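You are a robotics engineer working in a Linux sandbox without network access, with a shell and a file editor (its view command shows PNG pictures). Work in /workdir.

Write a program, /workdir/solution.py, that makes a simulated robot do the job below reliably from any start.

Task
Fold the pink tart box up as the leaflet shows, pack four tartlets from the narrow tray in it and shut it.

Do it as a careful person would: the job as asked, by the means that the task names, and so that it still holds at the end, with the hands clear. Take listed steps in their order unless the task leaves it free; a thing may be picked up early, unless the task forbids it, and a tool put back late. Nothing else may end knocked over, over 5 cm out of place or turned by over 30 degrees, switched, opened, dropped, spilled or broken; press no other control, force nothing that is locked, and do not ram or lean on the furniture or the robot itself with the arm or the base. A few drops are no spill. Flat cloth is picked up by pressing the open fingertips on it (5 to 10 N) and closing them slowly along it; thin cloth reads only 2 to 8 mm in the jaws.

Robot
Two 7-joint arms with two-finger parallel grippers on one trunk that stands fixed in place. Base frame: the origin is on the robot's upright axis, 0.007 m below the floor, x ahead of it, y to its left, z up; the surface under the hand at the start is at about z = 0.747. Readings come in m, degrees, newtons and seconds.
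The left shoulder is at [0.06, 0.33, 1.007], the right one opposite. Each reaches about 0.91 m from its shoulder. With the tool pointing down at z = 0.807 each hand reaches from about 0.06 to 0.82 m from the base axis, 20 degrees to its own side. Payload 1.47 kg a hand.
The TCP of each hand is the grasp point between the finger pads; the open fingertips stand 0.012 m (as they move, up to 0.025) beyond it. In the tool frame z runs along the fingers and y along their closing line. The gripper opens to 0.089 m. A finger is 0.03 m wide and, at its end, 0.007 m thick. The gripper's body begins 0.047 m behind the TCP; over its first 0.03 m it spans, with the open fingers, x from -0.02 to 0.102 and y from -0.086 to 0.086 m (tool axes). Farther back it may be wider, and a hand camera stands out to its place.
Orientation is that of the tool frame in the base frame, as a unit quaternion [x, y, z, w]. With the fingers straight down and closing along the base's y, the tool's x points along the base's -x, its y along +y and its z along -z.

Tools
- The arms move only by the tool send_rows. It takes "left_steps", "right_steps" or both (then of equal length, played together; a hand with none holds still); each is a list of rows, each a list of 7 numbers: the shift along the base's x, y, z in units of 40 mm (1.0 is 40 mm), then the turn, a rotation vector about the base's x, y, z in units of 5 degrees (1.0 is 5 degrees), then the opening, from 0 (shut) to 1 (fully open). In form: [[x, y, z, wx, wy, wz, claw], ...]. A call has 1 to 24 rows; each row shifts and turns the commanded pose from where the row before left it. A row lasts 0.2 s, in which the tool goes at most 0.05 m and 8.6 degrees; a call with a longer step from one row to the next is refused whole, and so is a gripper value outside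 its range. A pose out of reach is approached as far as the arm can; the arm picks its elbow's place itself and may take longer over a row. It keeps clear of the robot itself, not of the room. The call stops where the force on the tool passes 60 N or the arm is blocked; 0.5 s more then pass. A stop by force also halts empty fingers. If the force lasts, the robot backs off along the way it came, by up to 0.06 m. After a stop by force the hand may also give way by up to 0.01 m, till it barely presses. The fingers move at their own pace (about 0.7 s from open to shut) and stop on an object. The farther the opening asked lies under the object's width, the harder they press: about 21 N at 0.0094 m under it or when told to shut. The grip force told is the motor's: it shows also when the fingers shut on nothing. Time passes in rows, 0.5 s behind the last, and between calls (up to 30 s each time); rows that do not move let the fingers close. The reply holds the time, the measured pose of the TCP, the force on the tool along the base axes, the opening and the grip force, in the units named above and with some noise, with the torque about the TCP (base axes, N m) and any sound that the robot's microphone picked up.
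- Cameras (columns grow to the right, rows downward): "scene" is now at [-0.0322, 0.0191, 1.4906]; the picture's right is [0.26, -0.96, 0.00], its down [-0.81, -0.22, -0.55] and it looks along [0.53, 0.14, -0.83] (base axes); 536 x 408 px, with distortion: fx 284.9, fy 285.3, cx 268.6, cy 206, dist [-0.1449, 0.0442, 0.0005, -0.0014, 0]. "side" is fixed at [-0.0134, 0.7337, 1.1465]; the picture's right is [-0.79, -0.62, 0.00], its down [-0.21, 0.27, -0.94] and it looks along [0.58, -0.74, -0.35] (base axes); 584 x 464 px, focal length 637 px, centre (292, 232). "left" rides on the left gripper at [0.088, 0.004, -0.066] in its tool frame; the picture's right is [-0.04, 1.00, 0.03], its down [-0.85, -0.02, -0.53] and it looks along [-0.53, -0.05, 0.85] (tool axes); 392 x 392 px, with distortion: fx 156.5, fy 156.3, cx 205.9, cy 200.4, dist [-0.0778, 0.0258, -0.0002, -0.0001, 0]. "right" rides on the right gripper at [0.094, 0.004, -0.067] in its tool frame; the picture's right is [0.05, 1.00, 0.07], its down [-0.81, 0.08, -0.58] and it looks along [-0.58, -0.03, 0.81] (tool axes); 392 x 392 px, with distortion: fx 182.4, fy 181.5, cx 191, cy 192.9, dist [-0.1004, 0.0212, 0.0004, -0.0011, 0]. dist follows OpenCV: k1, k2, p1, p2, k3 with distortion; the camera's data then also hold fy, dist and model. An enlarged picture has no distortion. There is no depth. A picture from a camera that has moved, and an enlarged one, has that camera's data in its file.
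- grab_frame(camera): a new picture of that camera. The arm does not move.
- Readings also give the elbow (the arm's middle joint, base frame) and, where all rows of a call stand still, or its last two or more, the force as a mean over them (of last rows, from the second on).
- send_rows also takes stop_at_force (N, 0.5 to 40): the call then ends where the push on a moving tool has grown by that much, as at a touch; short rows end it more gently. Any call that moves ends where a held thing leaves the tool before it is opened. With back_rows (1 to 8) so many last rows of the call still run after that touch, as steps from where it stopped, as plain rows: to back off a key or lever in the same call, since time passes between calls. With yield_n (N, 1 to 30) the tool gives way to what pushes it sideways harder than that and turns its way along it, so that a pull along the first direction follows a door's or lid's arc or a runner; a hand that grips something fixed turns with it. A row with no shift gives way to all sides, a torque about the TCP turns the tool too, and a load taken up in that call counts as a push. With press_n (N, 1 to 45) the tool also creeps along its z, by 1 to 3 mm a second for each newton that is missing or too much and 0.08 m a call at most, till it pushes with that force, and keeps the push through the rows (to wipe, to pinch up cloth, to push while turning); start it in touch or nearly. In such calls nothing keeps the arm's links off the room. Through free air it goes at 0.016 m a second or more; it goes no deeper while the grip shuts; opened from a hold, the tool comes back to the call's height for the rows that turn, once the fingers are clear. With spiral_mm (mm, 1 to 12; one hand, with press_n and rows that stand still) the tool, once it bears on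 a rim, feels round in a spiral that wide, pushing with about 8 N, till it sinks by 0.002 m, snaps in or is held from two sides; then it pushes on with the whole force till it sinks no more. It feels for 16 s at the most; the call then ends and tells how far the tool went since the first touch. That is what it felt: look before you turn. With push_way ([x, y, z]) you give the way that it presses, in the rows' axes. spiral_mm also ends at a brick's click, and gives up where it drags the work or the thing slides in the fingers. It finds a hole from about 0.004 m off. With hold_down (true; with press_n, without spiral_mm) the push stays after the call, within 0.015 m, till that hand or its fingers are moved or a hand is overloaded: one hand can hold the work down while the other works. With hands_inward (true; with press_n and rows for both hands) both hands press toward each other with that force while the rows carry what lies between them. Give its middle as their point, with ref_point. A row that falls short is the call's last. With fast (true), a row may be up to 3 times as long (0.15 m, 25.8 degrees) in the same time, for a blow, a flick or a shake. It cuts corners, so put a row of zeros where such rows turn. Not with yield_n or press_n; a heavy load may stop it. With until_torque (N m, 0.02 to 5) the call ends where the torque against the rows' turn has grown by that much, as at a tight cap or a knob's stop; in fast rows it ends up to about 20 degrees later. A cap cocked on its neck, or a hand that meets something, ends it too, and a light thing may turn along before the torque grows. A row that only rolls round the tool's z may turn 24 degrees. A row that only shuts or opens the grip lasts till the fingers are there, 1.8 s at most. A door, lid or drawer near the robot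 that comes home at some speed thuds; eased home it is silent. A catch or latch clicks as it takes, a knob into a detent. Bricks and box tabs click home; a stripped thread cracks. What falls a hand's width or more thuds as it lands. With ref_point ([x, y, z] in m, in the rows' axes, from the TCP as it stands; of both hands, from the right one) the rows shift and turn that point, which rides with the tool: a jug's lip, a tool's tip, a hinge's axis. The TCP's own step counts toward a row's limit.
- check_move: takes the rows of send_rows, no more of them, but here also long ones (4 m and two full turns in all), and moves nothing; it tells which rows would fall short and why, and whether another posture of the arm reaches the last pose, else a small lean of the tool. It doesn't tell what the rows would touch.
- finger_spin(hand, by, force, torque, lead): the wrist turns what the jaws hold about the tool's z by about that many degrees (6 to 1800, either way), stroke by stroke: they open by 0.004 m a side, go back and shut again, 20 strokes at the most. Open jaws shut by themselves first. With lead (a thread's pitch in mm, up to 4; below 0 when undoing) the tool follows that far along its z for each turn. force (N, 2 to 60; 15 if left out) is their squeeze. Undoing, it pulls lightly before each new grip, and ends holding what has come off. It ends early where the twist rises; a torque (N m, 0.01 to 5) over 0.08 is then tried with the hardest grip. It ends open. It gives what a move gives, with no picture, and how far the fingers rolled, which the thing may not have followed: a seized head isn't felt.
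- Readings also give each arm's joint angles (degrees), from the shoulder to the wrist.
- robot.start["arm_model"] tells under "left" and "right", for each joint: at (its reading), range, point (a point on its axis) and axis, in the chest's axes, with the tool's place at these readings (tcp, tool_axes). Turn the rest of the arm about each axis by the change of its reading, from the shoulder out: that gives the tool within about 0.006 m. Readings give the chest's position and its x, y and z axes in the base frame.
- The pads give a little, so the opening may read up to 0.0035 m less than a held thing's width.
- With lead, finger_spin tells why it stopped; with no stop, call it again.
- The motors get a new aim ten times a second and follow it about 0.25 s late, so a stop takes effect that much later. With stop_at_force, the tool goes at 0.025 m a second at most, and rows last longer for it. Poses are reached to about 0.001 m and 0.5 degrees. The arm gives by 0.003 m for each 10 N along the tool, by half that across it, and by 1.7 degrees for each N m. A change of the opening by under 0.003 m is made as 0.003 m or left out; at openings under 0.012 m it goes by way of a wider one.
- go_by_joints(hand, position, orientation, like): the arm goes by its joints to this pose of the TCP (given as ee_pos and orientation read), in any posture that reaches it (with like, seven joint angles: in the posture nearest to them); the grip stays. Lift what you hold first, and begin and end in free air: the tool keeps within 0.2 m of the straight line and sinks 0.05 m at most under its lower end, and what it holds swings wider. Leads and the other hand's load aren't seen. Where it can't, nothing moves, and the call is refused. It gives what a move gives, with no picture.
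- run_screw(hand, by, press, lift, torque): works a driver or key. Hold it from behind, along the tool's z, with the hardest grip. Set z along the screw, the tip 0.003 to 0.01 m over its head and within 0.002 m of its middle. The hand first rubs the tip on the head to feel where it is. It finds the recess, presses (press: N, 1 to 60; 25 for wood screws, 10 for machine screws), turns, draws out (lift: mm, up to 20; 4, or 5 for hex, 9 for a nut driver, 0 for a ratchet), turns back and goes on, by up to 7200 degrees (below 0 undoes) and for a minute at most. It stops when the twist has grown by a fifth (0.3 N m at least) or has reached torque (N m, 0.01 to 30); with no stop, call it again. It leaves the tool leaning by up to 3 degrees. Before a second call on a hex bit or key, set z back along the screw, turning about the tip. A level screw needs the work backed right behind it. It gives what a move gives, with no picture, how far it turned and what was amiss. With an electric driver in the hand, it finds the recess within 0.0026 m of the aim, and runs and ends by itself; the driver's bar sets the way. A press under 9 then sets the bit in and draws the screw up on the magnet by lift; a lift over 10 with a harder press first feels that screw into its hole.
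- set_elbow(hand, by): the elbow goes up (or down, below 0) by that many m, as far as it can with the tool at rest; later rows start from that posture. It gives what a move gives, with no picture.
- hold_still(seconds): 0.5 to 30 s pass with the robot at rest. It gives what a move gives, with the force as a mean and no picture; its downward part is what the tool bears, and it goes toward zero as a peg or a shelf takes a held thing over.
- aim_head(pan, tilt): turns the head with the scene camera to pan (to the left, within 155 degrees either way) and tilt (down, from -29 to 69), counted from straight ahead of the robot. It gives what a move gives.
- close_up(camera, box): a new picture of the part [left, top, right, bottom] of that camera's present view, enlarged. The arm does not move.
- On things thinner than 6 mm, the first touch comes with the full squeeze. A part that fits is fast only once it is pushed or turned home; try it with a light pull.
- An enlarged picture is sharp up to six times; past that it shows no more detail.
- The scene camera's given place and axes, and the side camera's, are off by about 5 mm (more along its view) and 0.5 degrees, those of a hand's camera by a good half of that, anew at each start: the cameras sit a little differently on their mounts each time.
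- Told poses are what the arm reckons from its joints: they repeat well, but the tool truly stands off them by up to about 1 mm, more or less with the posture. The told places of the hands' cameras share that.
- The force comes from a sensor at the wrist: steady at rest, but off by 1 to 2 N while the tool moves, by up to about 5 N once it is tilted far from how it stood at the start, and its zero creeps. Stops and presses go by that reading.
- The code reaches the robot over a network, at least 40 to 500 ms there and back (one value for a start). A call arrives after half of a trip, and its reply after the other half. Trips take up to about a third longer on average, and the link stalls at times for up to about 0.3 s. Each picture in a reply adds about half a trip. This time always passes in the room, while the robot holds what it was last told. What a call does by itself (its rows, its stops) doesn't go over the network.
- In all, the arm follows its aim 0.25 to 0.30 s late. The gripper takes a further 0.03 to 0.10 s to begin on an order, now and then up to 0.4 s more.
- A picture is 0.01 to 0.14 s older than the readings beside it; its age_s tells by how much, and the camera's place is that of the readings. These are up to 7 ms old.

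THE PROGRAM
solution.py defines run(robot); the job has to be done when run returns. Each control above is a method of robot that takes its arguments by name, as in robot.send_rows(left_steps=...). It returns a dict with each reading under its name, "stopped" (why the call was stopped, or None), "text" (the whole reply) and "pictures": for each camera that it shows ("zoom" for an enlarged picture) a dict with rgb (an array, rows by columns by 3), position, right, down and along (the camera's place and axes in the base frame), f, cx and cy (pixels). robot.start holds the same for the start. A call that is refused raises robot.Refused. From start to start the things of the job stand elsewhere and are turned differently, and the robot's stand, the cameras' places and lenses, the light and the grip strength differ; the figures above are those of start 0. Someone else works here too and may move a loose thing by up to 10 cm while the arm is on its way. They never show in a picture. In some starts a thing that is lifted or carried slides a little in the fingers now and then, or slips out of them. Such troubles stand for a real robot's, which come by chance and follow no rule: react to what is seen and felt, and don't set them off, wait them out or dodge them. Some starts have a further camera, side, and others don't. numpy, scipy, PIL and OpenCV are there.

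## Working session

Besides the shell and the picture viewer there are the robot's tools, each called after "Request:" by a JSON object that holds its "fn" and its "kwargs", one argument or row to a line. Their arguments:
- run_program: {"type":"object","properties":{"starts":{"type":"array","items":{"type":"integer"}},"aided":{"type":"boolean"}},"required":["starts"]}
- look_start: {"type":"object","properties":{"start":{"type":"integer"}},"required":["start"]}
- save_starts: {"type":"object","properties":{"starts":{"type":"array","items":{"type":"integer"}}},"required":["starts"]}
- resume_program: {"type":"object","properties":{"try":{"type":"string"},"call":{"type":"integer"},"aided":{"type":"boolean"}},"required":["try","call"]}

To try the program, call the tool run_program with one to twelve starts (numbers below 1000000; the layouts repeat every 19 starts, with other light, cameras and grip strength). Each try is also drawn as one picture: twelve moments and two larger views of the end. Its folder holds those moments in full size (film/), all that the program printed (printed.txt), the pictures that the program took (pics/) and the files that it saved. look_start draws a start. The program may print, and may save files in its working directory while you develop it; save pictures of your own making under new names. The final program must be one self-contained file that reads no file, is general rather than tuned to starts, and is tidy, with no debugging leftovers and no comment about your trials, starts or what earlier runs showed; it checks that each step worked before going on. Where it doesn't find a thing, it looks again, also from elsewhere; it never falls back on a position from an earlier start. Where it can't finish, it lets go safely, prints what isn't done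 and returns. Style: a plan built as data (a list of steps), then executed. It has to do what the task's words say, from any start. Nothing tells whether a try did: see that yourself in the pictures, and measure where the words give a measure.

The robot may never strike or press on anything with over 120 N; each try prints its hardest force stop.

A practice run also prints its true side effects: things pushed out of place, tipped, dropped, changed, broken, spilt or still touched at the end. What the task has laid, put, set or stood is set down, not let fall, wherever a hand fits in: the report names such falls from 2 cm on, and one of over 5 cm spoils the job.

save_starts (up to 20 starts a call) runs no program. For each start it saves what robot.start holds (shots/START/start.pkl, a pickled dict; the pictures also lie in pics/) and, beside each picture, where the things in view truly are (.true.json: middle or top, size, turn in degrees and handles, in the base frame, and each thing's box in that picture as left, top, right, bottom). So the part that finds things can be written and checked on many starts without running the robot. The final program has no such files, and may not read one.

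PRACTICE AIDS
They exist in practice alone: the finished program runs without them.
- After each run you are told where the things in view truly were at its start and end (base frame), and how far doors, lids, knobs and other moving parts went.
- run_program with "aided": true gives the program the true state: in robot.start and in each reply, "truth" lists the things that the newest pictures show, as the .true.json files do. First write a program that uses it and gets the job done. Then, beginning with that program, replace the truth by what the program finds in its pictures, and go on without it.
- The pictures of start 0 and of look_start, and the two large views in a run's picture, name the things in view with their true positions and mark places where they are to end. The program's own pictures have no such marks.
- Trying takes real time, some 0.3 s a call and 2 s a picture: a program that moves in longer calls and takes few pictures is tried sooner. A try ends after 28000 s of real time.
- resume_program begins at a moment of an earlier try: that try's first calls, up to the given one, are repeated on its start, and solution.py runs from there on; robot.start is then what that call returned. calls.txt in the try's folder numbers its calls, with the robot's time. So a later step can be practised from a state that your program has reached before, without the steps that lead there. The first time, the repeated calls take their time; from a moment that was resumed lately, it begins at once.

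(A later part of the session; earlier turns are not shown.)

```bash
cd /workdir && cat src/a_head.py src/b_box.py src/f_strokes.py src/g_job.py src/h_plan.py | head -c 29000
```

```text
"""Fold the pink tart box, pack four tartlets in it and shut it.

Lengths are in mm, angles in degrees, forces in N; poses are 4 x 4 matrices.
"""
import re
from collections import namedtuple
from itertools import product

import cv2
import numpy as np
from scipy.spatial.transform import Rotation


class Trouble(Exception):
    """A step did not go as it should."""


class NoWay(Trouble):
    """The arms cannot get there."""


class Moved(Trouble):
    """A thing is no longer where the motion was planned for."""


class Slipped(Trouble):
    """What the fingers held or led has left them."""


# ---------------------------------------------------------------- geometry

def vec(*values):
    return np.array(values, float)


def unit(v):
    return np.asarray(v, float) / np.linalg.norm(v, axis=-1, keepdims=True)


def shift(x=0.0, y=0.0, z=0.0):
    pose = np.eye(4)
    pose[:3, 3] = x, y, z
    return pose


def turn(x=0.0, y=0.0, z=0.0):
    """The pose that turns by this rotation vector."""
    pose = np.eye(4)
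    pose[:3, :3] = cv2.Rodrigues(np.radians(vec(x, y, z)))[0]
    return pose


def place(pose, points):
    return np.asarray(points, float) @ pose[:3, :3].T + pose[:3, 3]


def between(a, b):
    """The shift and the rotation vector that lead from pose a to pose b."""
    turned = Rotation.from_matrix(b[..., :3, :3] @ np.swapaxes(a[..., :3, :3], -1, -2))
    return b[..., :3, 3] - a[..., :3, 3], turned.as_rotvec(degrees=True)


def sin(angle):
    return np.sin(np.radians(angle))


def cos(angle):
    return np.cos(np.radians(angle))


def heading(v):
    return np.degrees(np.arctan2(v[1], v[0]))


UP = vec(0, 0, 1)


# ---------------------------------------------------------------- the box

CARD = 1.6
HALF_X, HALF_Y, WALL, LID = 86.0, 89.5, 54.8, 171.2

# A panel's frame lies on its crease: x runs outward over the panel, y along the crease,
# z out of its inner face. The base has x toward the robot and y toward the lid.
Panel = namedtuple("Panel", "parent crease outline")


def _panel(parent, x, y, facing, outline, mirror=1):
    return Panel(parent, shift(x, y) @ turn(z=facing),
                 np.array([(u, mirror * v, 0.0) for u, v in outline[::mirror]]))


def _taper(length, root, end=None):
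    end = end or root
    return [(0, -root), (length, -end), (length, end), (0, root)]


_EAR = [(0, 2.3), (59.3, 2.3), (59.3, 42.5), (39.3, 52.8), (0, 52.8)]
_WING = [(0, 4.7), (9.5, 6.7), (19.5, 12.7), (29, 23.2), (38.5, 38.2), (47.5, 56.7),
         (47.5, 149.7), (0, 167.7)]
PANELS = {
    "base": _panel(None, 0, 0, 0, [(-HALF_X, -HALF_Y), (HALF_X, -HALF_Y),
                                   (HALF_X, HALF_Y), (-HALF_X, HALF_Y)]),
    "near side": _panel("base", HALF_X, 0, 0, _taper(54, 87.7)),
    "far side": _panel("base", -HALF_X, 0, 180, _taper(54, 87.7)),
    "near front ear": _panel("near side", 0, -87.7, -90, _EAR),
    "near back ear": _panel("near side", 0, 87.7, 90, _EAR, -1),
    "far front ear": _panel("far side", 0, 87.7, 90, _EAR, -1),
    "far back ear": _panel("far side", 0, -87.7, -90, _EAR),
    "front wall": _panel("base", 0, -HALF_Y, -90, _taper(WALL, 87)),
    "wall top": _panel("front wall", WALL, 0, 0, _taper(4.5, 84)),
    "inner wall": _panel("wall top", 4.5, 0, 0, _taper(52, 84, 81)),
    "back wall": _panel("base", 0, HALF_Y, 90, _taper(WALL, 86)),
    "lid": _panel("back wall", WALL, 0, 0, _taper(LID, 82.5)),
    "near wing": _panel("lid", 0, -82.5, -90, _WING),
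    "far wing": _panel("lid", 0, 82.5, 90, _WING, -1),
    "flap": _panel("lid", LID, 0, 0, _taper(48, 78.5, 66.7)),
}
CREASES = list(PANELS)[1:]


def length(panel):
    return PANELS[panel].outline[:, 0].max()


class Box:
    """Where the box lies (the middle of the base's card) and how far each crease is folded."""

    def __init__(self, middle, yaw):
        self.middle, self.yaw = np.array(middle, float), yaw
        self.angle = dict.fromkeys(PANELS, 0.0)

    def crease(self, panel):
        """The frame that the panel would have if it were not folded."""
        parent, crease, _ = PANELS[panel]
        if parent is None:
            return shift(*self.middle) @ turn(z=self.yaw)
        return self.frame(parent) @ crease

    def frame(self, panel="base"):
        return self.crease(panel) @ turn(y=-self.angle[panel])

    def frames(self):
        frames = {"base": self.frame()}
        for panel, (parent, crease, _) in list(PANELS.items())[1:]:
            frames[panel] = frames[parent] @ crease @ turn(y=-self.angle[panel])
        return np.array(list(frames.values()))

    def outline(self, panel):
        return place(self.frame(panel), PANELS[panel].outline)

    def folded(self, angles):
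        """The same box with some creases at other angles."""
        box = Box(self.middle, self.yaw)
        box.angle = {**self.angle, **angles}
        return box

    def changed(self, by):
        """The box after a change of its middle, its yaw and the angles of all creases."""
        box = self.folded({panel: self.angle[panel] + more for panel, more in zip(CREASES, by[4:])})
        box.middle, box.yaw = self.middle + by[:3], self.yaw + by[3]
        return box

    def distance(self, other):
        return np.linalg.norm(self.outline("base") - other.outline("base"), axis=1).max()

    def laid_open(self):
        return self.folded(dict.fromkeys(("front wall", "wall top", "back wall", "lid"), 0.0))

    def raised_points(self):
        """Points all over the card that stands up from the table."""
        points = []
        for panel in PANELS:
            corners = self.outline(panel)
            for a, b in zip(corners, np.roll(corners, 1, axis=0)):
                points.extend(np.linspace(a, b, int(np.linalg.norm(a - b) / 15) + 1, endpoint=False))
        points.extend(place(self.frame("lid"), list(product((30, 70, 110, 145), (-45, 0, 45), [0]))))
        points = np.array(points)
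        return points[points[:, 2] > self.middle[2] + 8]


# ---------------------------------------------------------------- strokes

ABOVE = 85.0    # fingertips at this height pass over the standing walls
BEND = 2.2      # mm per row; card that is bent faster resists enough to shift the box
SET = 4.0       # seconds that a crease needs to take a fold


def finger(frame, at, attitude, width, spot=(0, 0), **more):
    """The waypoint that puts a spot (tool x, y) of the fingers' end at a place in the frame."""
    return Way(frame @ shift(*at) @ attitude @ DOWN @ shift(-spot[0], -spot[1], -tip(width)), width, **more)


def arc(radius, angle, along=0.0):
    """A point on the outer face of a panel, in its crease's frame."""
    return vec(radius * cos(angle) + CARD / 2 * sin(angle), along, radius * sin(angle) - CARD / 2 * cos(angle))


def pin(box, lean, x, y, width=OPEN, yaw=0.0, force=36.0):
    """Press the base or the lid onto the table with spread fingers, leaning across their closing line."""
    def way(z, **more):
        return finger(box.frame(), (x, y, z), turn(z=yaw) @ turn(x=-lean), width, (PAD * np.sign(lean), 0), **more)

    push = Push(-force * UP, 1.5 + force / 12, 8, ease=True)
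    return [way(ABOVE), way(2), way(CARD / 2 - 0.47 * force, push=push, load=force / 2, pause=True)]


def drag(box, by, lean):
    """Slide the box a little way under the fingertips."""
    above, touch, press = pin(box, lean, 0, 0, force=8)
    return [above, touch, press, Way(shift(*by) @ press.pose, OPEN, CREEP), moved(above, by)]


def let_go(way, width=40.0):
    """Open the jaws and draw the fingers back."""
    free = Way(way.pose, width)
    return [free, free, Way(way.pose @ shift(z=-65), width)]


def tow(box, lean, panel, goal):
    """Pinch a standing side and slide the box by it to where the goal lies."""
    angle = box.angle[panel]

    def way(part, radius, width, lift=0.0, **more):
        there = Box(box.middle + part * (goal.middle - box.middle), box.yaw + part * (goal.yaw - box.yaw))
        return finger(there.crease(panel), (radius * cos(angle), 0, radius * sin(angle) + lift),
                      turn(y=90 - angle) @ turn(x=lean), width, **more)

    ways = [way(0, ABOVE, 50), way(0, 30, 50), way(0, 30, 0, pace=CREEP)]
    ways += [way(part, 30, 0, 3, pace=SLOW) for part in np.linspace(0, 1, 9)]
    ways.append(way(1, 30, 0, wait=0.5))
    return ways + let_go(ways[-1])


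def pad_corner(frame, at, toward, width, yaw=9.0, tilt=7.0, **more):
    """The waypoint that leads with one corner of the outer finger's pad."""
    attitude = turn(x=-13 * toward) @ turn(z=yaw * toward) @ turn(y=tilt)
    return finger(frame, at, attitude, width, (PAD * toward, width / 2), **more)


def peel(box, panel, along, toward, force):
    """Break the crease of a flat panel: a pad bears on its edge and leads it up by friction.

    The finger first feels the height of the card. Each lift then leaves the edge a little
    higher, so that the pad gets a deeper hold for the next.
    """
    frame = box.laid_open().crease(panel)
    shared = 12 * (PANELS[panel].parent == "wall top")      # what the crease next to it takes up

    def way(angle, out, up=0.0, pace=CREEP, **more):
        at = arc(length(panel) + out, angle, along) + up * UP
        return pad_corner(frame, at, toward, 57, 2, 5, pace=pace, **more)

    ways = [way(0, 6, ABOVE, FAST), way(0, -12, 10, FAST), way(0, -12, push=Push(-4 * UP, 0.8, 4)),
            way(0, -12, 5), way(0, 6, 5, SLOW)]
    for peak, wait, load in ((4.5, 0, 0), (20 + shared, SET / 2, 2.5), (45 + shared, SET / 2, 1.0)):
        ways += [way(0, 6, -1.6), way(0, 0, -1.6),
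                 way(0, -7, -1.6, CREEP / 2, push=Push(-force * frame[:3, 0], 1.0, 25))]
        ways += [way(angle, -7, pace=CREEP / 2) for angle in np.linspace(0, peak, int(peak / 7) + 2)[1:]]
        ways += [way(peak, -7, wait=wait, load=load), way(peak, 3, pace=CREEP / 2),
                 way(0, 6, length(panel) * sin(peak))]
    return ways + [way(0, 6, ABOVE, FAST)]


def scoop(frame, reach, along, toward, begin, until):
    """Get a pad under the edge of a panel that stands a little off the table, and raise it."""
    def way(angle, out, up=0.0, pace=BEND):
        at = arc(reach, angle, along) + vec(out, 0, up - np.interp(angle, (35, 75), (9, 17)))
        return pad_corner(frame, at, toward, np.interp(angle, (30, 70), (50, 22)), pace=pace)

    return [way(begin, 9, ABOVE, FAST), way(begin, 9, 0, FAST)] + [
        way(angle, np.interp(angle, (40, 70), (-3, 0))) for angle in np.linspace(begin, until, 9)]


def fold_up(box, panel, along, aside, toward, peak):
    """Bend a peeled panel past the angle that it is to spring back to."""
    frame, reach, along = box.laid_open().crease(panel), length(panel), along + aside * toward

    def way(at, **more):
        return pad_corner(frame, at + (0, along, 0), toward, 22, **more)

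    ways = scoop(frame, reach, along, toward, np.clip(box.angle[panel] - 20, 14, 60), 85)
    ways += [way(arc(reach - 15, angle), pace=BEND) for angle in np.linspace(95, peak, 6)]
    ways[-1] = ways[-1]._replace(wait=SET / 2, load=1.0)
    ways += [way(arc(reach - 13, angle)) for angle in np.linspace(peak, 80, 4)[1:]]
    return ways + [way(vec(10, 0, ABOVE))]


def swing_ear(box, panel, peak, lean, yaw):
    """Sweep an ear round its crease with the shut fingers."""
    x, y = (1 if "near" in panel else -1), (1 if "back" in panel else -1)

    def way(angle, height=12, **more):
        at = x * (HALF_X - 45 * sin(angle)), y * (87.7 + 45 * cos(angle)), height
        return finger(box.frame(), at, turn(y=-x * lean) @ turn(z=yaw), 0, **more)

    last = peak - 21
    ways = [way(-60, ABOVE)] + [way(angle) for angle in np.linspace(-60, last, 11)]
    ways[-1] = ways[-1]._replace(wait=SET)
    ways += [way(last - back) for back in (20, 40, 60)]
    return ways + [way(last - 60, ABOVE)]


def raise_wall(box, wall, span, reach, toward, course):
    """Stand up the panel at the wall's far end, pinch it, and lift the wall by it.

    The course lists the wall's angle, the slope of the pinched panel and how long to stay so.
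    """
    frame = box.crease(wall)

    def way(angle, slope, width=0.0, **more):
        at = vec(span * cos(angle), 0, span * sin(angle)) + arc(reach - 22, slope)
        return finger(frame, at, turn(y=90 - slope), width, (0, width / 2 + CARD / 2), **more)

    ways = scoop(frame @ shift(span), reach, PAD * toward, toward, 14, 80)
    ways += [way(0, 85, 22), way(0, 85, pace=CREEP / 2)]
    for before, (*after, wait) in zip([(0, 85)] + course, course):
        ways += [way(*state) for state in np.linspace(before[:2], after, 9)[1:]]
        ways[-1] = ways[-1]._replace(wait=wait)
    return ways + let_go(ways[-1])


def roll_over(box):
    """One fingertip holds the front wall upright, the other leads the inner wall over the ears.

    That one never slides outward on the card, for it would curl up.
    """
    frame = box.crease("front wall") @ shift(y=-45)

    def nudge(x, z, lean, width, pace=CREEP):
        return finger(frame, (x, 0, z), turn(y=lean), width, (0, width / 2), pace=pace)

    def lead(slope, height):
        outer = arc(height, 88)
        x, _, z = arc(WALL + 4, 88) + arc(np.interp(slope, (143, 238), (42, 39)), slope) - outer
        return nudge(outer[0], outer[2], heading((-x, z)), np.hypot(x, z), BEND)

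    ways = [nudge(70, ABOVE, 30, 0, FAST), nudge(70, 36, 30, 0, FAST), nudge(35, 39, 48, 24), nudge(8, 46, 50, 32)]
    ways += [lead(*state) for state in ((143, 46), (163, 43), (180, 40), (195, 36), (210, 30), (225, 25), (238, 21))]
    return ways + squeeze(frame)


def squeeze(frame):
    """Shut the jaws on the double wall and roll them, which lifts the tabs over the base.

    They ease off while the other hand begins to press the wall's top down, and then shut once more.
    """
    def way(lean, apart, x, width=0.0, **more):
        pose = finger(frame, (x, 0, 17), turn(y=lean), apart, (0, apart / 2)).pose
        return Way(pose, width, CREEP / 2, **more)

    ways = [way(-10, 30, 7.5, 30), way(-10, 25, 7.5), way(-7, 20, 5.5), way(-4, 14, 3.5), way(-1, 9, 1.5),
            way(2, 7, 0.8), way(0, 7, 0.8, 9, pause=True), way(0, 6, 0.8, pause=True), way(0, 6, 0.8, 14)]
    return ways + let_go(ways[-1], 30)


def seat_tabs(box, lean, yaw):
    """Pin the base while the inner wall is led over, then press on the top of the double wall."""
    def way(y, z, **more):
        return finger(box.frame(), (64, y, z), turn(z=yaw) @ turn(x=-lean), 0, **more)

    top = 3 - HALF_Y
    ways = pin(box, lean, 0, 35)
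    return ways + [ways[0], way(0, ABOVE), way(top, ABOVE), way(top, WALL + 6),
                   way(top, WALL - 4, pace=CREEP, push=Push(-15 * UP, 3, 6), pause=True),
                   way(top, WALL - 6, push=Push(-50 * UP, 3, 6, sound="click")), way(top, ABOVE)]


def lead_lid(box, lean):
    """Lead the lid over from behind and press it down, with the second finger behind the back wall."""
    frame = box.crease("back wall")

    def lift(wall, slope, lean, radius=150.0, width=0.0, off=0.0):
        at = arc(WALL, wall) + arc(radius, slope) + arc(off, slope - 90)
        return finger(frame, at, turn(y=lean), width, (0, -width / 2 - THICK), pace=SLOW)

    def lower(slope, off=0.0, pace=CREEP / 2, **more):
        behind = arc(36, 90) + vec(2 + off, 0, 0)
        x, _, z = arc(WALL, 90) + arc(68, slope) - behind
        width = np.hypot(x, z)
        return finger(frame, behind, turn(y=heading((-x, z))), width, (0, width / 2), pace=pace, **more)

    now = box.angle["back wall"], box.angle["back wall"] + box.angle["lid"]
    over = [moved(lift(*now, lean, 195, off=30), 40 * UP), lift(*now, lean, 195, off=30), lift(*now, lean, off=30)]
    over += [lift(*state) for state in np.linspace((*now, lean), (88, max(115, now[1]), 38), 5)]
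    over += [lift(89, max(138, now[1]), 38, 78, 80), lower(148, 4, CREEP), lower(157, 1, CREEP, pause=True)]
    free = lower(180, 7)
    return over + [lower(164), lower(171, pause=True),
                   lower(178), lower(183.5, wait=SET), moved(free, 3 * UP), moved(free, 70 * UP)]


def tuck_flap(box):
    """Keep the box from sliding while the lid comes over, then bend the flap in behind the front wall."""
    def way(y, z, lean=12.0, **more):
        return finger(box.frame(), (0, y, z), turn(x=lean) @ turn(z=180), 0, (-PAD, 0), **more)

    return [way(-110, ABOVE, 40), way(-105, 40, 40), way(-91.5, 40, 40, pace=CREEP, pause=True),
            way(-130, 45, 40), way(-130, 72), way(-100, 71, pace=CREEP), way(-88, 64, pace=CREEP),
            way(-75, 61, pace=CREEP, pause=True), way(-95, 63, pace=CREEP), way(-170, 150)]


def carry(box, tartlet, slot, grip, pitch):
    """The fingertips' way from over a tartlet to its slot in the box, kept low outside it.

    The jaws close along the heading grip at first, and across the slot's diagonal in the box.
    """
    goal = place(box.frame(), slot)
    twist = (box.yaw + heading(slot) - grip) % 180 - 90

    def way(at, height, part, pace=SLOW * 2):
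        attitude = turn(z=grip + part * twist) @ turn(x=pitch) @ shift(z=abs(pitch) / 8 - 8)
        return finger(shift(*at[:2], box.middle[2] + 19), (0, 0, height), attitude, 50, pace=pace)._replace(width=70)

    before = goal + unit(tartlet - goal) * min(190, np.linalg.norm(tartlet - goal))
    return [way(tartlet, 85, 0), way(tartlet, 35, 0), way(tartlet, 0, 0, CREEP), way(tartlet, 28, 0, CREEP * 2),
            way(before, 62, 0.5), way(goal, 62, 1), way(goal, 8, 1), way(goal, -2.5, 1, CREEP / 2), way(goal, 85, 1)]


# ---------------------------------------------------------------- the job

SLOTS = 35.0 * np.array([(-1, 1, 0), (-1, -1, 0), (1, 1, 0), (1, -1, 0)])


def as_balls(points, radius):
    return np.column_stack([points, np.full(len(points), radius)])


def apart(points, others):
    """How far each point lies from the nearest of the others, seen from above."""
    return np.linalg.norm(points[:, None, :2] - others[None, :, :2], axis=2).min(axis=1, initial=1e3)


class Stroke(namedtuple("Stroke", "job shape arguments flip")):
    """A motion of one hand that is laid out anew, each time, for where the box then is."""

    def __call__(self):
        ways = self.shape(self.job.box, *self.arguments)
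        return flipped(ways) if self.flip else ways


def elbow_room(work, help_):
    """How near two arms come when they take turns, the helping one first."""
    helps, works = ([option.balls[part] for part in turns(option.ways)] for option in (help_, work))
    order = [balls for pair in zip(helps, works) for balls in pair]
    return min(gap(moving, resting[-1]).min() for resting, moving in zip(order, order[1:]))


class Job:
    """Carries out the steps of the plan."""

    def __init__(self, robot):
        self.rig = Rig(robot)
        self.eyes = Eyes(self.rig)
        self.box = Box((450, 0, TABLE), 180)
        self.around = self.tray = self.tartlets = np.zeros((0, 3))
        self.nearest = 0.0      # so near to the robot the table is known to bear the box
        self.touched = ()       # the creases that the present step works on
        self.hold = None        # the stroke by which a hand holds the box
        self.way_out = []       # that hand's way back

    # ------------------------------------------------------------ seeing

    def look(self, unsure=(), learn=False):
        """Update the box from new pictures; tells how far it has moved."""
        before, self.box = self.box, self.eyes.follow(self.box, unsure, learn)
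        self.rig.table = self.box.middle[2] - CARD / 2
        self.rig.wall = min(self.rig.wall, RIM.points(self.box)[:, 1].min() - 55)
        self.around = self.around[apart(self.around, self.tartlets) > 35]
        self.rig.things = np.vstack([as_balls(self.around, 4), as_balls(self.tartlets - 15 * UP, 27)])
        self.assume({})
        return self.box.distance(before)

    def assume(self, angles):
        self.box = self.box.folded(angles)
        self.rig.card = as_balls(self.box.raised_points(), 0)

    def expect(self, angles):
        """Measure creases that should now stand at about these angles."""
        self.assume(angles)
        self.look(tuple(angles))

    def confirm(self):
        """Look once more before touching: the box may have been moved while the arms were on their way."""
        if self.look() > 20:
            raise Moved("the box has been moved")

    # ------------------------------------------------------------ handling

    def strokes(self, shape, *choices, flips=(False, True)):
        """The strokes of this shape for all choices of its arguments."""
        return [Stroke(self, shape, arguments, flip) for arguments in product(*choices) for flip in flips]

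    def pins(self, hand, *spots):
        """The strokes that pin the box at one of the spots and keep clear of its walls."""
        strokes = [stroke for spot in spots
                   for stroke in self.strokes(pin, -hand.side * vec(20, 30, 10, 40), *zip(spot))]
        return [stroke for stroke in strokes if gap(hand_at(stroke()[-2])[:-2], self.rig.card) > 0]

    def release(self):
        hand = self.rig.holder
        if hand:
            self.rig.park(self.rig.other(hand))
            self.rig.holder = self.hold = None
            hand.go(self.way_out)

    def bring(self, hand, strokes):
        """Bring one hand to the start of one of the strokes, with the other out of the way."""
        self.release()
        options = self.rig.options(hand, strokes)
        self.rig.park(self.rig.other(hand), options[:3])
        stroke = self.rig.reach(hand, options)
        if not stroke:
            raise NoWay(f"the {hand.name} hand finds no free way")
        self.confirm()
        return stroke

    def alone(self, hand, strokes):
        hand.perform(self.bring(hand, strokes)())

    def take_hold(self, hand, option):
        """Do the first turn of a helping stroke, if the hand can get there."""
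        self.release()
        self.rig.park(self.rig.other(hand), [option])
        if not self.rig.reach(hand, [option]):
            return False
        self.confirm()
        ways = option.stroke()[turns(option.ways)[0]]
        self.rig.holder, self.hold, self.way_out = hand, option.stroke, ways[-2::-1]
        hand.perform(ways)
        return True

    def pairs(self, choices):
        """The ways for one hand to hold the box that leave the other room for its work, best first."""
        def cost(pair):
            _, works, help_ = pair
            return help_.cost + min(work.cost + crowding(elbow_room(work, help_)) for work in works)

        pairs = []
        for hand, strokes, helps in choices:
            works = self.rig.options(hand, strokes)[:24]
            if works:
                pairs += product([hand], [works], self.rig.options(self.rig.other(hand), helps)[:40])
        paired(pairs)  #DEV
        return cheapest(pairs, cost)

    def bring_both(self, choices):
        """Let one hand hold the box and bring the other to its work; gives that hand and its stroke."""
        rig = self.rig
        for hand, strokes, helps in choices:
            stroke = rig.holder is rig.other(hand) and self.hold in helps and rig.reach(hand, rig.options(hand, strokes))
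            if stroke:
                return hand, stroke
        for hand, works, help_ in self.pairs(choices)[:6]:
            stroke = self.take_hold(rig.other(hand), help_) and rig.reach(hand, works)
            if stroke:
                return hand, stroke
        raise NoWay("the hands do not both fit at the box")

    def together(self, *choices):
        """One hand works and the other helps, by turns; a choice is (hand, its strokes, helping strokes)."""
        try:
            hand, stroke = self.bring_both(choices)
        except NoWay:
            self.move_box(goal for goal in self.free_places() if self.box.distance(goal) > 15 and self.fits(goal, choices))
            hand, stroke = self.bring_both(choices)
        self.confirm()
        works, helps = ([ways[part] for part in turns(ways)] for ways in (stroke(), self.hold()))
        hand.perform(works[0])
        for help_, work in zip(helps[1:], works[1:]):
            self.rig.holder = self.hold = None
            self.rig.other(hand).perform(help_)
            hand.perform(work)

    def retreat(self):
        """Let go and lift both hands off the work, the one that holds it last."""
        for hand in self.rig.hands:
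            hand.laden = False
            if hand is not self.rig.holder and hand.pose[2, 3] < self.rig.table + ABOVE + 10:
                hand.go(let_go(Way(hand.pose, 0), max(30, hand.width + 8)))
        self.release()

    def recover(self):
        """Stand back after a mishap and find out how things are."""
        self.retreat()
        try:
            self.look(self.touched)
        except Trouble:
            for hand in self.rig.hands:
                self.rig.park(hand)
            self.box = self.eyes.find(self.box)
            self.look(self.touched)

    # ------------------------------------------------------------ the steps

    def survey(self):
        """Find the box and all else on the table, and calibrate the cameras on the flat blank."""
        rig = self.rig

        def hover(asides, *attitudes):
            for hand in rig.hands:
                spots = [shift(380, aside * hand.side, rig.table + 250) for aside in asides]
                strokes = [stay(0, *[spot @ attitude @ DOWN for spot in spots]) for attitude in attitudes]
                if not rig.reach(hand, rig.options(hand, strokes)):
                    raise NoWay(f"the {hand.name} hand cannot look over the table")

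        self.box = self.eyes.find(self.box)
        self.look(learn=True)
        hover((140, 215), turn(y=-20) @ turn(z=90))
        self.look(learn=True)
        self.around = self.eyes.scan(self.box)
        self.look(learn=True)
        hover([200], turn(), turn(z=180))
        self.look(learn=True)
        self.alone(rig.right, self.strokes(pin, *zip((15, 0, 0, OPEN, 0, 6))))
        self.box = self.eyes.touched(self.box, place(rig.right.pose, (0, 0, tip(OPEN)))[2] - PAD * sin(15))
        rig.right.go([moved(rig.right.way, 120 * UP)])
        self.look(learn=True)
        self.nearest = min(RIM.points(self.box)[:, 0].min() + 130, 505)
        return self.find_tray()

    def find_tray(self):
        """Of all that is round and yellow, the tartlets are the four that lie together."""
        self.rig.park(self.rig.left)
        seen = self.eyes.tartlets()
        if len(seen) < 4:
            self.rig.park(self.rig.right)
            return False
        self.tray = self.tartlets = seen[np.argsort(apart(seen, np.median(seen, axis=0)[None]))[:4]]
        self.look()
        return True

    def free_places(self, apron=0.0):
        """Places that the box can be slid to; first those with room all round and in easy reach.

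        The apron is the further room that is wanted before the front wall.
        """
        tray = [np.linspace(a, a + 1.08 * (b - a), 8) for a, b in product(self.tray, repeat=2)]
        low = np.vstack([as_balls(self.around[self.around[:, 2] < self.rig.table + 50], 0),
                         as_balls(np.reshape(tray, (-1, 3)), 52)])
        low[:, 2] = 0

        def room(box):
            points = np.vstack([RIM.points(box)[::3], place(box.frame(), (0, -HALF_Y - apron, 0))])
            return gap(as_balls(points * (1, 1, 0), 0), low)

        def cost(box):
            (x, y, _), askew = box.middle, (box.yaw - 2) % 360 - 180
            return (3 * max(0, 45 - room(box)) + 2 * max(0, self.nearest - x) + 0.5 * abs(x - 485)
                    + 0.4 * abs(y + 30) + 3 * abs(askew) + 0.05 * box.distance(here))

        here, given = self.box, []
        turned = (182 - here.yaw + 180) % 360 - 180
        moves = [vec(x, y, 0, turned + yaw) for x, y, yaw
                 in product(range(-120, 181, 15), range(-100, 281, 20), (-16, -8, -4, 0, 4, 8, 16))]
        least = min(8, room(here) - 2)
        for move in sorted(moves, key=lambda move: cost(here.changed(move))):
            goal = here.changed(move)
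            if (len(given) < 40 and all(goal.distance(other) > 22 for other in given)
                    and all(room(here.changed(part * move)) > least for part in np.linspace(0.1, 1, 7))):
                given.append(goal)
                yield goal

    def fits(self, goal, choices):
        """Whether the hands would have room for their work if the box lay at the goal."""
        here, self.box = self.box, goal
        pairs = self.pairs(choices)
        self.box = here
        return bool(pairs)

    def move_box(self, goals):
        """Tow the box to the first of the goals that a hand can take it to; tells whether it is there."""
        sides = [side for side in ("near side", "far side") if self.box.angle[side] > 60]
        for goal in goals:
            if self.box.distance(goal) <= 15:
                return True
            strokes = sel
```

```bash
cd /workdir && wc src/*.py && cat src/g_job.py src/h_plan.py
```

```text
   77   213  1655 src/a_head.py
  104   518  4303 src/b_box.py
  127   869  6106 src/c_arm.py
  304  1638 14538 src/d_motion.py
  211  1375 11092 src/e1_view.py
  131   745  6772 src/e2_eyes.py
  237  1696 11580 src/f_strokes.py
  411  2039 18809 src/g_job.py
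   60   286  2363 src/h_plan.py
 1662  9379 77218 total
# ---------------------------------------------------------------- the job

SLOTS = 35.0 * np.array([(-1, 1, 0), (-1, -1, 0), (1, 1, 0), (1, -1, 0)])


def as_balls(points, radius):
    return np.column_stack([points, np.full(len(points), radius)])


def apart(points, others):
    """How far each point lies from the nearest of the others, seen from above."""
    return np.linalg.norm(points[:, None, :2] - others[None, :, :2], axis=2).min(axis=1, initial=1e3)


class Stroke(namedtuple("Stroke", "job shape arguments flip")):
    """A motion of one hand that is laid out anew, each time, for where the box then is."""

    def __call__(self):
        ways = self.shape(self.job.box, *self.arguments)
        return flipped(ways) if self.flip else ways


def elbow_room(work, help_):
    """How near two arms come when they take turns, the helping one first."""
    helps, works = ([option.balls[part] for part in turns(option.ways)] for option in (help_, work))
    order = [balls for pair in zip(helps, works) for balls in pair]
    return min(gap(moving, resting[-1]).min() for resting, moving in zip(order, order[1:]))


class Job:
    """Carries out the steps of the plan."""

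    def __init__(self, robot):
        self.rig = Rig(robot)
        self.eyes = Eyes(self.rig)
        self.box = Box((450, 0, TABLE), 180)
        self.around = self.tray = self.tartlets = np.zeros((0, 3))
        self.nearest = 0.0      # so near to the robot the table is known to bear the box
        self.touched = ()       # the creases that the present step works on
        self.hold = None        # the stroke by which a hand holds the box
        self.way_out = []       # that hand's way back

    # ------------------------------------------------------------ seeing

    def look(self, unsure=(), learn=False):
        """Update the box from new pictures; tells how far it has moved."""
        before, self.box = self.box, self.eyes.follow(self.box, unsure, learn)
        self.rig.table = self.box.middle[2] - CARD / 2
        self.rig.wall = min(self.rig.wall, RIM.points(self.box)[:, 1].min() - 55)
        self.around = self.around[apart(self.around, self.tartlets) > 35]
        self.rig.things = np.vstack([as_balls(self.around, 4), as_balls(self.tartlets - 15 * UP, 27)])
        self.assume({})
        return self.box.distance(before)

    def assume(self, angles):
        self.box = self.box.folded(angles)
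        self.rig.card = as_balls(self.box.raised_points(), 0)

    def expect(self, angles):
        """Measure creases that should now stand at about these angles."""
        self.assume(angles)
        self.look(tuple(angles))

    def confirm(self):
        """Look once more before touching: the box may have been moved while the arms were on their way."""
        if self.look() > 20:
            raise Moved("the box has been moved")

    # ------------------------------------------------------------ handling

    def strokes(self, shape, *choices, flips=(False, True)):
        """The strokes of this shape for all choices of its arguments."""
        return [Stroke(self, shape, arguments, flip) for arguments in product(*choices) for flip in flips]

    def pins(self, hand, *spots):
        """The strokes that pin the box at one of the spots and keep clear of its walls."""
        strokes = [stroke for spot in spots
                   for stroke in self.strokes(pin, -hand.side * vec(20, 30, 10, 40), *zip(spot))]
        return [stroke for stroke in strokes if gap(hand_at(stroke()[-2])[:-2], self.rig.card) > 0]

    def release(self):
        hand = self.rig.holder
        if hand:
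            self.rig.park(self.rig.other(hand))
            self.rig.holder = self.hold = None
            hand.go(self.way_out)

    def bring(self, hand, strokes):
        """Bring one hand to the start of one of the strokes, with the other out of the way."""
        self.release()
        options = self.rig.options(hand, strokes)
        self.rig.park(self.rig.other(hand), options[:3])
        stroke = self.rig.reach(hand, options)
        if not stroke:
            raise NoWay(f"the {hand.name} hand finds no free way")
        self.confirm()
        return stroke

    def alone(self, hand, strokes):
        hand.perform(self.bring(hand, strokes)())

    def take_hold(self, hand, option):
        """Do the first turn of a helping stroke, if the hand can get there."""
        self.release()
        self.rig.park(self.rig.other(hand), [option])
        if not self.rig.reach(hand, [option]):
            return False
        self.confirm()
        ways = option.stroke()[turns(option.ways)[0]]
        self.rig.holder, self.hold, self.way_out = hand, option.stroke, ways[-2::-1]
        hand.perform(ways)
        return True

    def pairs(self, choices):
        """The ways for one hand to hold the box that leave the other room for its work, best first."""
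        def cost(pair):
            _, works, help_ = pair
            return help_.cost + min(work.cost + crowding(elbow_room(work, help_)) for work in works)

        pairs = []
        for hand, strokes, helps in choices:
            works = self.rig.options(hand, strokes)[:24]
            if works:
                pairs += product([hand], [works], self.rig.options(self.rig.other(hand), helps)[:40])
        paired(pairs)  #DEV
        return cheapest(pairs, cost)

    def bring_both(self, choices):
        """Let one hand hold the box and bring the other to its work; gives that hand and its stroke."""
        rig = self.rig
        for hand, strokes, helps in choices:
            stroke = rig.holder is rig.other(hand) and self.hold in helps and rig.reach(hand, rig.options(hand, strokes))
            if stroke:
                return hand, stroke
        for hand, works, help_ in self.pairs(choices)[:6]:
            stroke = self.take_hold(rig.other(hand), help_) and rig.reach(hand, works)
            if stroke:
                return hand, stroke
        raise NoWay("the hands do not both fit at the box")

    def together(self, *choices):
        """One hand works and the other helps, by turns; a choice is (hand, its strokes, helping strokes)."""
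        try:
            hand, stroke = self.bring_both(choices)
        except NoWay:
            self.move_box(goal for goal in self.free_places() if self.box.distance(goal) > 15 and self.fits(goal, choices))
            hand, stroke = self.bring_both(choices)
        self.confirm()
        works, helps = ([ways[part] for part in turns(ways)] for ways in (stroke(), self.hold()))
        hand.perform(works[0])
        for help_, work in zip(helps[1:], works[1:]):
            self.rig.holder = self.hold = None
            self.rig.other(hand).perform(help_)
            hand.perform(work)

    def retreat(self):
        """Let go and lift both hands off the work, the one that holds it last."""
        for hand in self.rig.hands:
            hand.laden = False
            if hand is not self.rig.holder and hand.pose[2, 3] < self.rig.table + ABOVE + 10:
                hand.go(let_go(Way(hand.pose, 0), max(30, hand.width + 8)))
        self.release()

    def recover(self):
        """Stand back after a mishap and find out how things are."""
        self.retreat()
        try:
            self.look(self.touched)
        except Trouble:
            for hand in self.rig.hands:
                self.rig.park(hand)
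            self.box = self.eyes.find(self.box)
            self.look(self.touched)

    # ------------------------------------------------------------ the steps

    def survey(self):
        """Find the box and all else on the table, and calibrate the cameras on the flat blank."""
        rig = self.rig

        def hover(asides, *attitudes):
            for hand in rig.hands:
                spots = [shift(380, aside * hand.side, rig.table + 250) for aside in asides]
                strokes = [stay(0, *[spot @ attitude @ DOWN for spot in spots]) for attitude in attitudes]
                if not rig.reach(hand, rig.options(hand, strokes)):
                    raise NoWay(f"the {hand.name} hand cannot look over the table")

        self.box = self.eyes.find(self.box)
        self.look(learn=True)
        hover((140, 215), turn(y=-20) @ turn(z=90))
        self.look(learn=True)
        self.around = self.eyes.scan(self.box)
        self.look(learn=True)
        hover([200], turn(), turn(z=180))
        self.look(learn=True)
        self.alone(rig.right, self.strokes(pin, *zip((15, 0, 0, OPEN, 0, 6))))
        self.box = self.eyes.touched(self.box, place(rig.right.pose, (0, 0, tip(OPEN)))[2] - PAD * sin(15))
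        rig.right.go([moved(rig.right.way, 120 * UP)])
        self.look(learn=True)
        self.nearest = min(RIM.points(self.box)[:, 0].min() + 130, 505)
        return self.find_tray()

    def find_tray(self):
        """Of all that is round and yellow, the tartlets are the four that lie together."""
        self.rig.park(self.rig.left)
        seen = self.eyes.tartlets()
        if len(seen) < 4:
            self.rig.park(self.rig.right)
            return False
        self.tray = self.tartlets = seen[np.argsort(apart(seen, np.median(seen, axis=0)[None]))[:4]]
        self.look()
        return True

    def free_places(self, apron=0.0):
        """Places that the box can be slid to; first those with room all round and in easy reach.

        The apron is the further room that is wanted before the front wall.
        """
        tray = [np.linspace(a, a + 1.08 * (b - a), 8) for a, b in product(self.tray, repeat=2)]
        low = np.vstack([as_balls(self.around[self.around[:, 2] < self.rig.table + 50], 0),
                         as_balls(np.reshape(tray, (-1, 3)), 52)])
        low[:, 2] = 0

        def room(box):
            points = np.vstack([RIM.points(box)[::3], place(box.frame(), (0, -HALF_Y - apron, 0))])
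            return gap(as_balls(points * (1, 1, 0), 0), low)

        def cost(box):
            (x, y, _), askew = box.middle, (box.yaw - 2) % 360 - 180
            return (3 * max(0, 45 - room(box)) + 2 * max(0, self.nearest - x) + 0.5 * abs(x - 485)
                    + 0.4 * abs(y + 30) + 3 * abs(askew) + 0.05 * box.distance(here))

        here, given = self.box, []
        turned = (182 - here.yaw + 180) % 360 - 180
        moves = [vec(x, y, 0, turned + yaw) for x, y, yaw
                 in product(range(-120, 181, 15), range(-100, 281, 20), (-16, -8, -4, 0, 4, 8, 16))]
        least = min(8, room(here) - 2)
        for move in sorted(moves, key=lambda move: cost(here.changed(move))):
            goal = here.changed(move)
            if (len(given) < 40 and all(goal.distance(other) > 22 for other in given)
                    and all(room(here.changed(part * move)) > least for part in np.linspace(0.1, 1, 7))):
                given.append(goal)
                yield goal

    def fits(self, goal, choices):
        """Whether the hands would have room for their work if the box lay at the goal."""
        here, self.box = self.box, goal
        pairs = self.pairs(choices)
        self.box = here
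        return bool(pairs)

    def move_box(self, goals):
        """Tow the box to the first of the goals that a hand can take it to; tells whether it is there."""
        sides = [side for side in ("near side", "far side") if self.box.angle[side] > 60]
        for goal in goals:
            if self.box.distance(goal) <= 15:
                return True
            strokes = self.strokes(tow, (0, -20, 20, 40), sides, [goal])
            for hand in self.rig.hands[::-1]:
                if self.rig.options(hand, strokes):
                    self.alone(hand, strokes)
                    self.box = goal
                    return self.look() < 25
        return False

    def make_room(self, apron=0.0):
        return self.move_box(self.free_places(apron))

    def peel(self, panel, *choices):
        """Lift a flat panel off the table; a choice is (hand, place along the edge, leans, pins)."""
        for force in (8, 9, 10):
            if self.box.angle[panel] >= 8:
                return
            if force == 9 and "near" in panel:
                # The panel may hang over the table's edge.
                self.alone(self.rig.right, self.strokes(drag, [(22, 0, 0)], (-10, -20, 10)))
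                self.look()
            try:
                self.together(*[(hand, self.strokes(peel, [panel], [along], leans, [force]), pins)
                                for hand, along, leans, pins in choices])
                self.expect({panel: 22})
            except Slipped as slip:
                print(f"peel the {panel}: {slip}")
                self.recover()
        if self.box.angle[panel] < 8:
            raise Trouble(f"the {panel} stays flat")

    def fold(self, panel, peak, aside, *choices):
        """Peel a panel in line with the pinning hand, then bend it over a little aside from that."""
        self.peel(panel, *choices)
        self.together(*[(hand, self.strokes(fold_up, [panel], [along], [aside], leans, [peak]), pins)
                        for hand, along, leans, pins in choices])

    def side(self, panel):
        out = 1 if "near" in panel else -1
        self.fold(panel, 157, 40, *[
            (hand, 0, [-out * hand.side], self.pins(self.rig.other(hand), (-56 * out, 0, OPEN, 90 * out * hand.side)))
            for hand in self.rig.hands])
        self.assume({ear: -12 for ear in PANELS if PANELS[ear].parent == panel})
        self.expect({panel: 87})
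        return self.box.angle[panel] > 75

    def ear(self, panel):
        left, right = self.rig.hands
        hand, pins = (right, self.pins(left, (0, -60))) if "back" in panel else (left, self.pins(right, (0, 35)))
        self.together((hand, self.strokes(swing_ear, [panel], [150], (0, 18), (0, 90, 45, -45)), pins))
        self.expect({panel: 85})
        return self.box.angle[panel] > 60

    def front_wall(self):
        hand, pins = self.rig.left, self.pins(self.rig.right, (0, 35))
        course = [(88, 100, SET), (8, 118, SET), (42, 102, 0)]
        self.peel("inner wall", (hand, 0, (1, -1), pins))
        self.together((hand, self.strokes(raise_wall, ["front wall"], [WALL], [56.5], (1, -1), [course]), pins))
        self.expect({"front wall": 45, "wall top": 25, "inner wall": 25})
        return self.box.angle["front wall"] > 20

    def inner_wall(self):
        self.rig.heard.clear()
        self.together((self.rig.left, self.strokes(roll_over), self.strokes(seat_tabs, (20, 28), (-25, -45))))
        if "click" not in self.rig.heard:
            raise Trouble("the tabs did not click")
        self.assume({"front wall": 90, "wall top": 88, "inner wall": 92, "near side": 89, "far side": 89,
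                     "near front ear": 90, "far front ear": 90})
        self.look()
        return True

    def lift_lid(self, course):
        self.together((self.rig.right, self.strokes(raise_wall, ["back wall"], [WALL + LID], [48], (-1, 1), [course]),
                       self.pins(self.rig.left, (0, -30))))

    def back_wall(self):
        """Crease the back wall, and lay the lid down again so that the table backs it for the wings."""
        self.peel("flap", (self.rig.right, 0, (-1, 1), self.pins(self.rig.left, (0, -30))))
        self.lift_lid([(92, 100, 0.5), (0, 75, SET / 2)])
        self.expect({"back wall": 0, "flap": 38})
        return self.box.angle["flap"] > 20

    def wing(self, panel):
        out = 1 if "near" in panel else -1
        self.assume({"back wall": 0})
        pins = self.pins(self.rig.left, *[(-x * out, 205, 56) for x in (34, 22, 12)])
        self.fold(panel, 165, 26, (self.rig.right, 88 * out, [out], pins))
        self.expect({panel: 94})
        return self.box.angle[panel] > 80

    def flap(self):
        self.lift_lid([(0, 116, SET), (92, 118, SET), (35, 100, 0)])
        self.expect({"back wall": 31, "lid": 0, "flap": 63})
        return self.box.angle["back wall"] > 15 and self.box.angle["flap"] > 48

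    def blocked(self):
        """For each tartlet, which of the slots in the box it blocks."""
        return np.linalg.norm(self.tartlets[:, None, :2] - place(self.box.frame(), SLOTS)[:, :2], axis=2) < 58

    def grips(self, tartlet, slot):
        """The strokes that take the tartlet with room for the fingers, the roomiest first."""
        others = self.tartlets[apart(self.tartlets, tartlet[None]) > 1]
        things = np.vstack([as_balls(self.around, 0), as_balls(others, 27), self.rig.card])

        def room(stroke):
            return gap(hand_at(stroke()[2])[-4:], things)

        strokes = self.strokes(carry, [tartlet], [slot], range(0, 180, 20), (0, -12, -24))
        return sorted((s for s in strokes if room(s) > 0), key=lambda s: crowding(room(s)) - s.arguments[-1] / 12)

    def sight(self, hand, spot):
        """The tartlet that the hand's camera shows at this spot."""
        seen = self.eyes.tartlets(hand)
        log("tartlet", spot[:2], apart(spot[None], seen))  #DEV
        if apart(spot[None], seen)[0] > 12:
            raise Moved("the tartlet is not where it should be")
        return seen[np.argmin(apart(seen, spot[None]))]

    def pack(self, count):
        hand = self.rig.left
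        self.release()
        self.rig.park(self.rig.right)
        self.rig.park(hand)
        seen = self.eyes.tartlets()
        self.tartlets = seen[apart(seen, np.vstack(np.linspace(self.tray, self.box.middle, 5))) < 140]
        self.look()
        blocked = self.blocked()
        packed = blocked.sum(axis=1) == 1
        if packed.sum() >= count:
            return True
        if packed.all():
            raise Trouble("no further tartlet is to be seen")
        tartlet = self.tartlets[np.argmax(~packed * (self.tartlets[:, 0] + 1000 * blocked.any(axis=1)))]
        slot = SLOTS[np.argmin(blocked[packed].any(axis=0))]
        stroke = self.bring(hand, self.grips(tartlet, slot))
        for stage in (1, 2):
            tartlet = self.sight(hand, tartlet)
            ways = stroke._replace(arguments=(tartlet, *stroke.arguments[1:]))()
            hand.go([ways[stage]])
        width = hand.grip_gently()
        hand.laden = True
        hand.go([way._replace(width=width) for way in ways[3:-1]])
        hand.laden = False
        log("held", width, hand.width, hand.reading("finger_force"))  #DEV
        hand.go([way._replace(width=width + 12) for way in (ways[-2], *ways[-2:])])
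        self.sight(hand, place(self.box.frame(), slot))
        return packed.sum() + 1 >= count

    def shut(self):
        self.together((self.rig.right, self.strokes(lead_lid, (25, 12)), self.strokes(tuck_flap, flips=[False])))
        self.assume({"back wall": 90, "near back ear": 90, "far back ear": 90})
        self.expect({"lid": 91, "flap": 88})
        return self.box.angle["lid"] > 86




# ---------------------------------------------------------------- the plan

# What a step is for, what does it, with which arguments, and which creases it changes.
Step = namedtuple("Step", "name act arguments creases", defaults=((), ()))

EARS = ("near back ear", "far back ear", "near front ear", "far front ear")
FRONT = ("front wall", "wall top", "inner wall")
BACK = ("back wall", "lid", "flap")

PLAN = [
    Step("find the blank and the tartlets", Job.survey),
    Step("raise the near side", Job.side, ["near side"], ["near side"]),
    Step("make room round the blank", Job.make_room),
    Step("raise the far side", Job.side, ["far side"], ["far side"]),
    *[Step(f"turn in the {ear}", Job.ear, [ear], [ear]) for ear in EARS],
    Step("raise the front wall", Job.front_wall, creases=FRONT),
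    Step("lock the inner wall over the ears", Job.inner_wall, creases=FRONT),
    Step("make room round the lid", Job.make_room),
    Step("raise the back wall and the lid", Job.back_wall, creases=BACK),
    *[Step(f"fold the {wing}", Job.wing, [wing], [wing]) for wing in ("near wing", "far wing")],
    Step("fold the flap and stand the lid up", Job.flap, creases=BACK),
    Step("make room before the box", Job.make_room, [55]),
    *[Step(f"pack tartlet {count}", Job.pack, [count]) for count in (1, 2, 3, 4)],
    Step("shut the lid", Job.shut, creases=BACK),
]
TRIES = 5


def do_step(job, step):
    """Do a step until its own check says that it has worked."""
    job.touched, upset = step.creases, False
    for _ in range(TRIES):
        try:
            if upset:
                job.recover()
            if step.act(job, *step.arguments):
                return True
            upset = False
            print(f"{step.name}: not yet as it should be")
        except (Trouble, job.rig.robot.Refused) as trouble:
            upset = True
            print(f"{step.name}: {trouble}")
    return False


def run(robot):
    job, remaining = Job(robot), list(PLAN)
    while remaining and do_step(job, remaining[0]):
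        remaining.pop(0)
    try:
        job.retreat()
        for hand in job.rig.hands:
            job.rig.park(hand)
    except (Trouble, robot.Refused) as trouble:
        print(f"stand clear: {trouble}")
    print("Not done: " + "; ".join(step.name for step in remaining) if remaining else "The box is packed and shut.")
```

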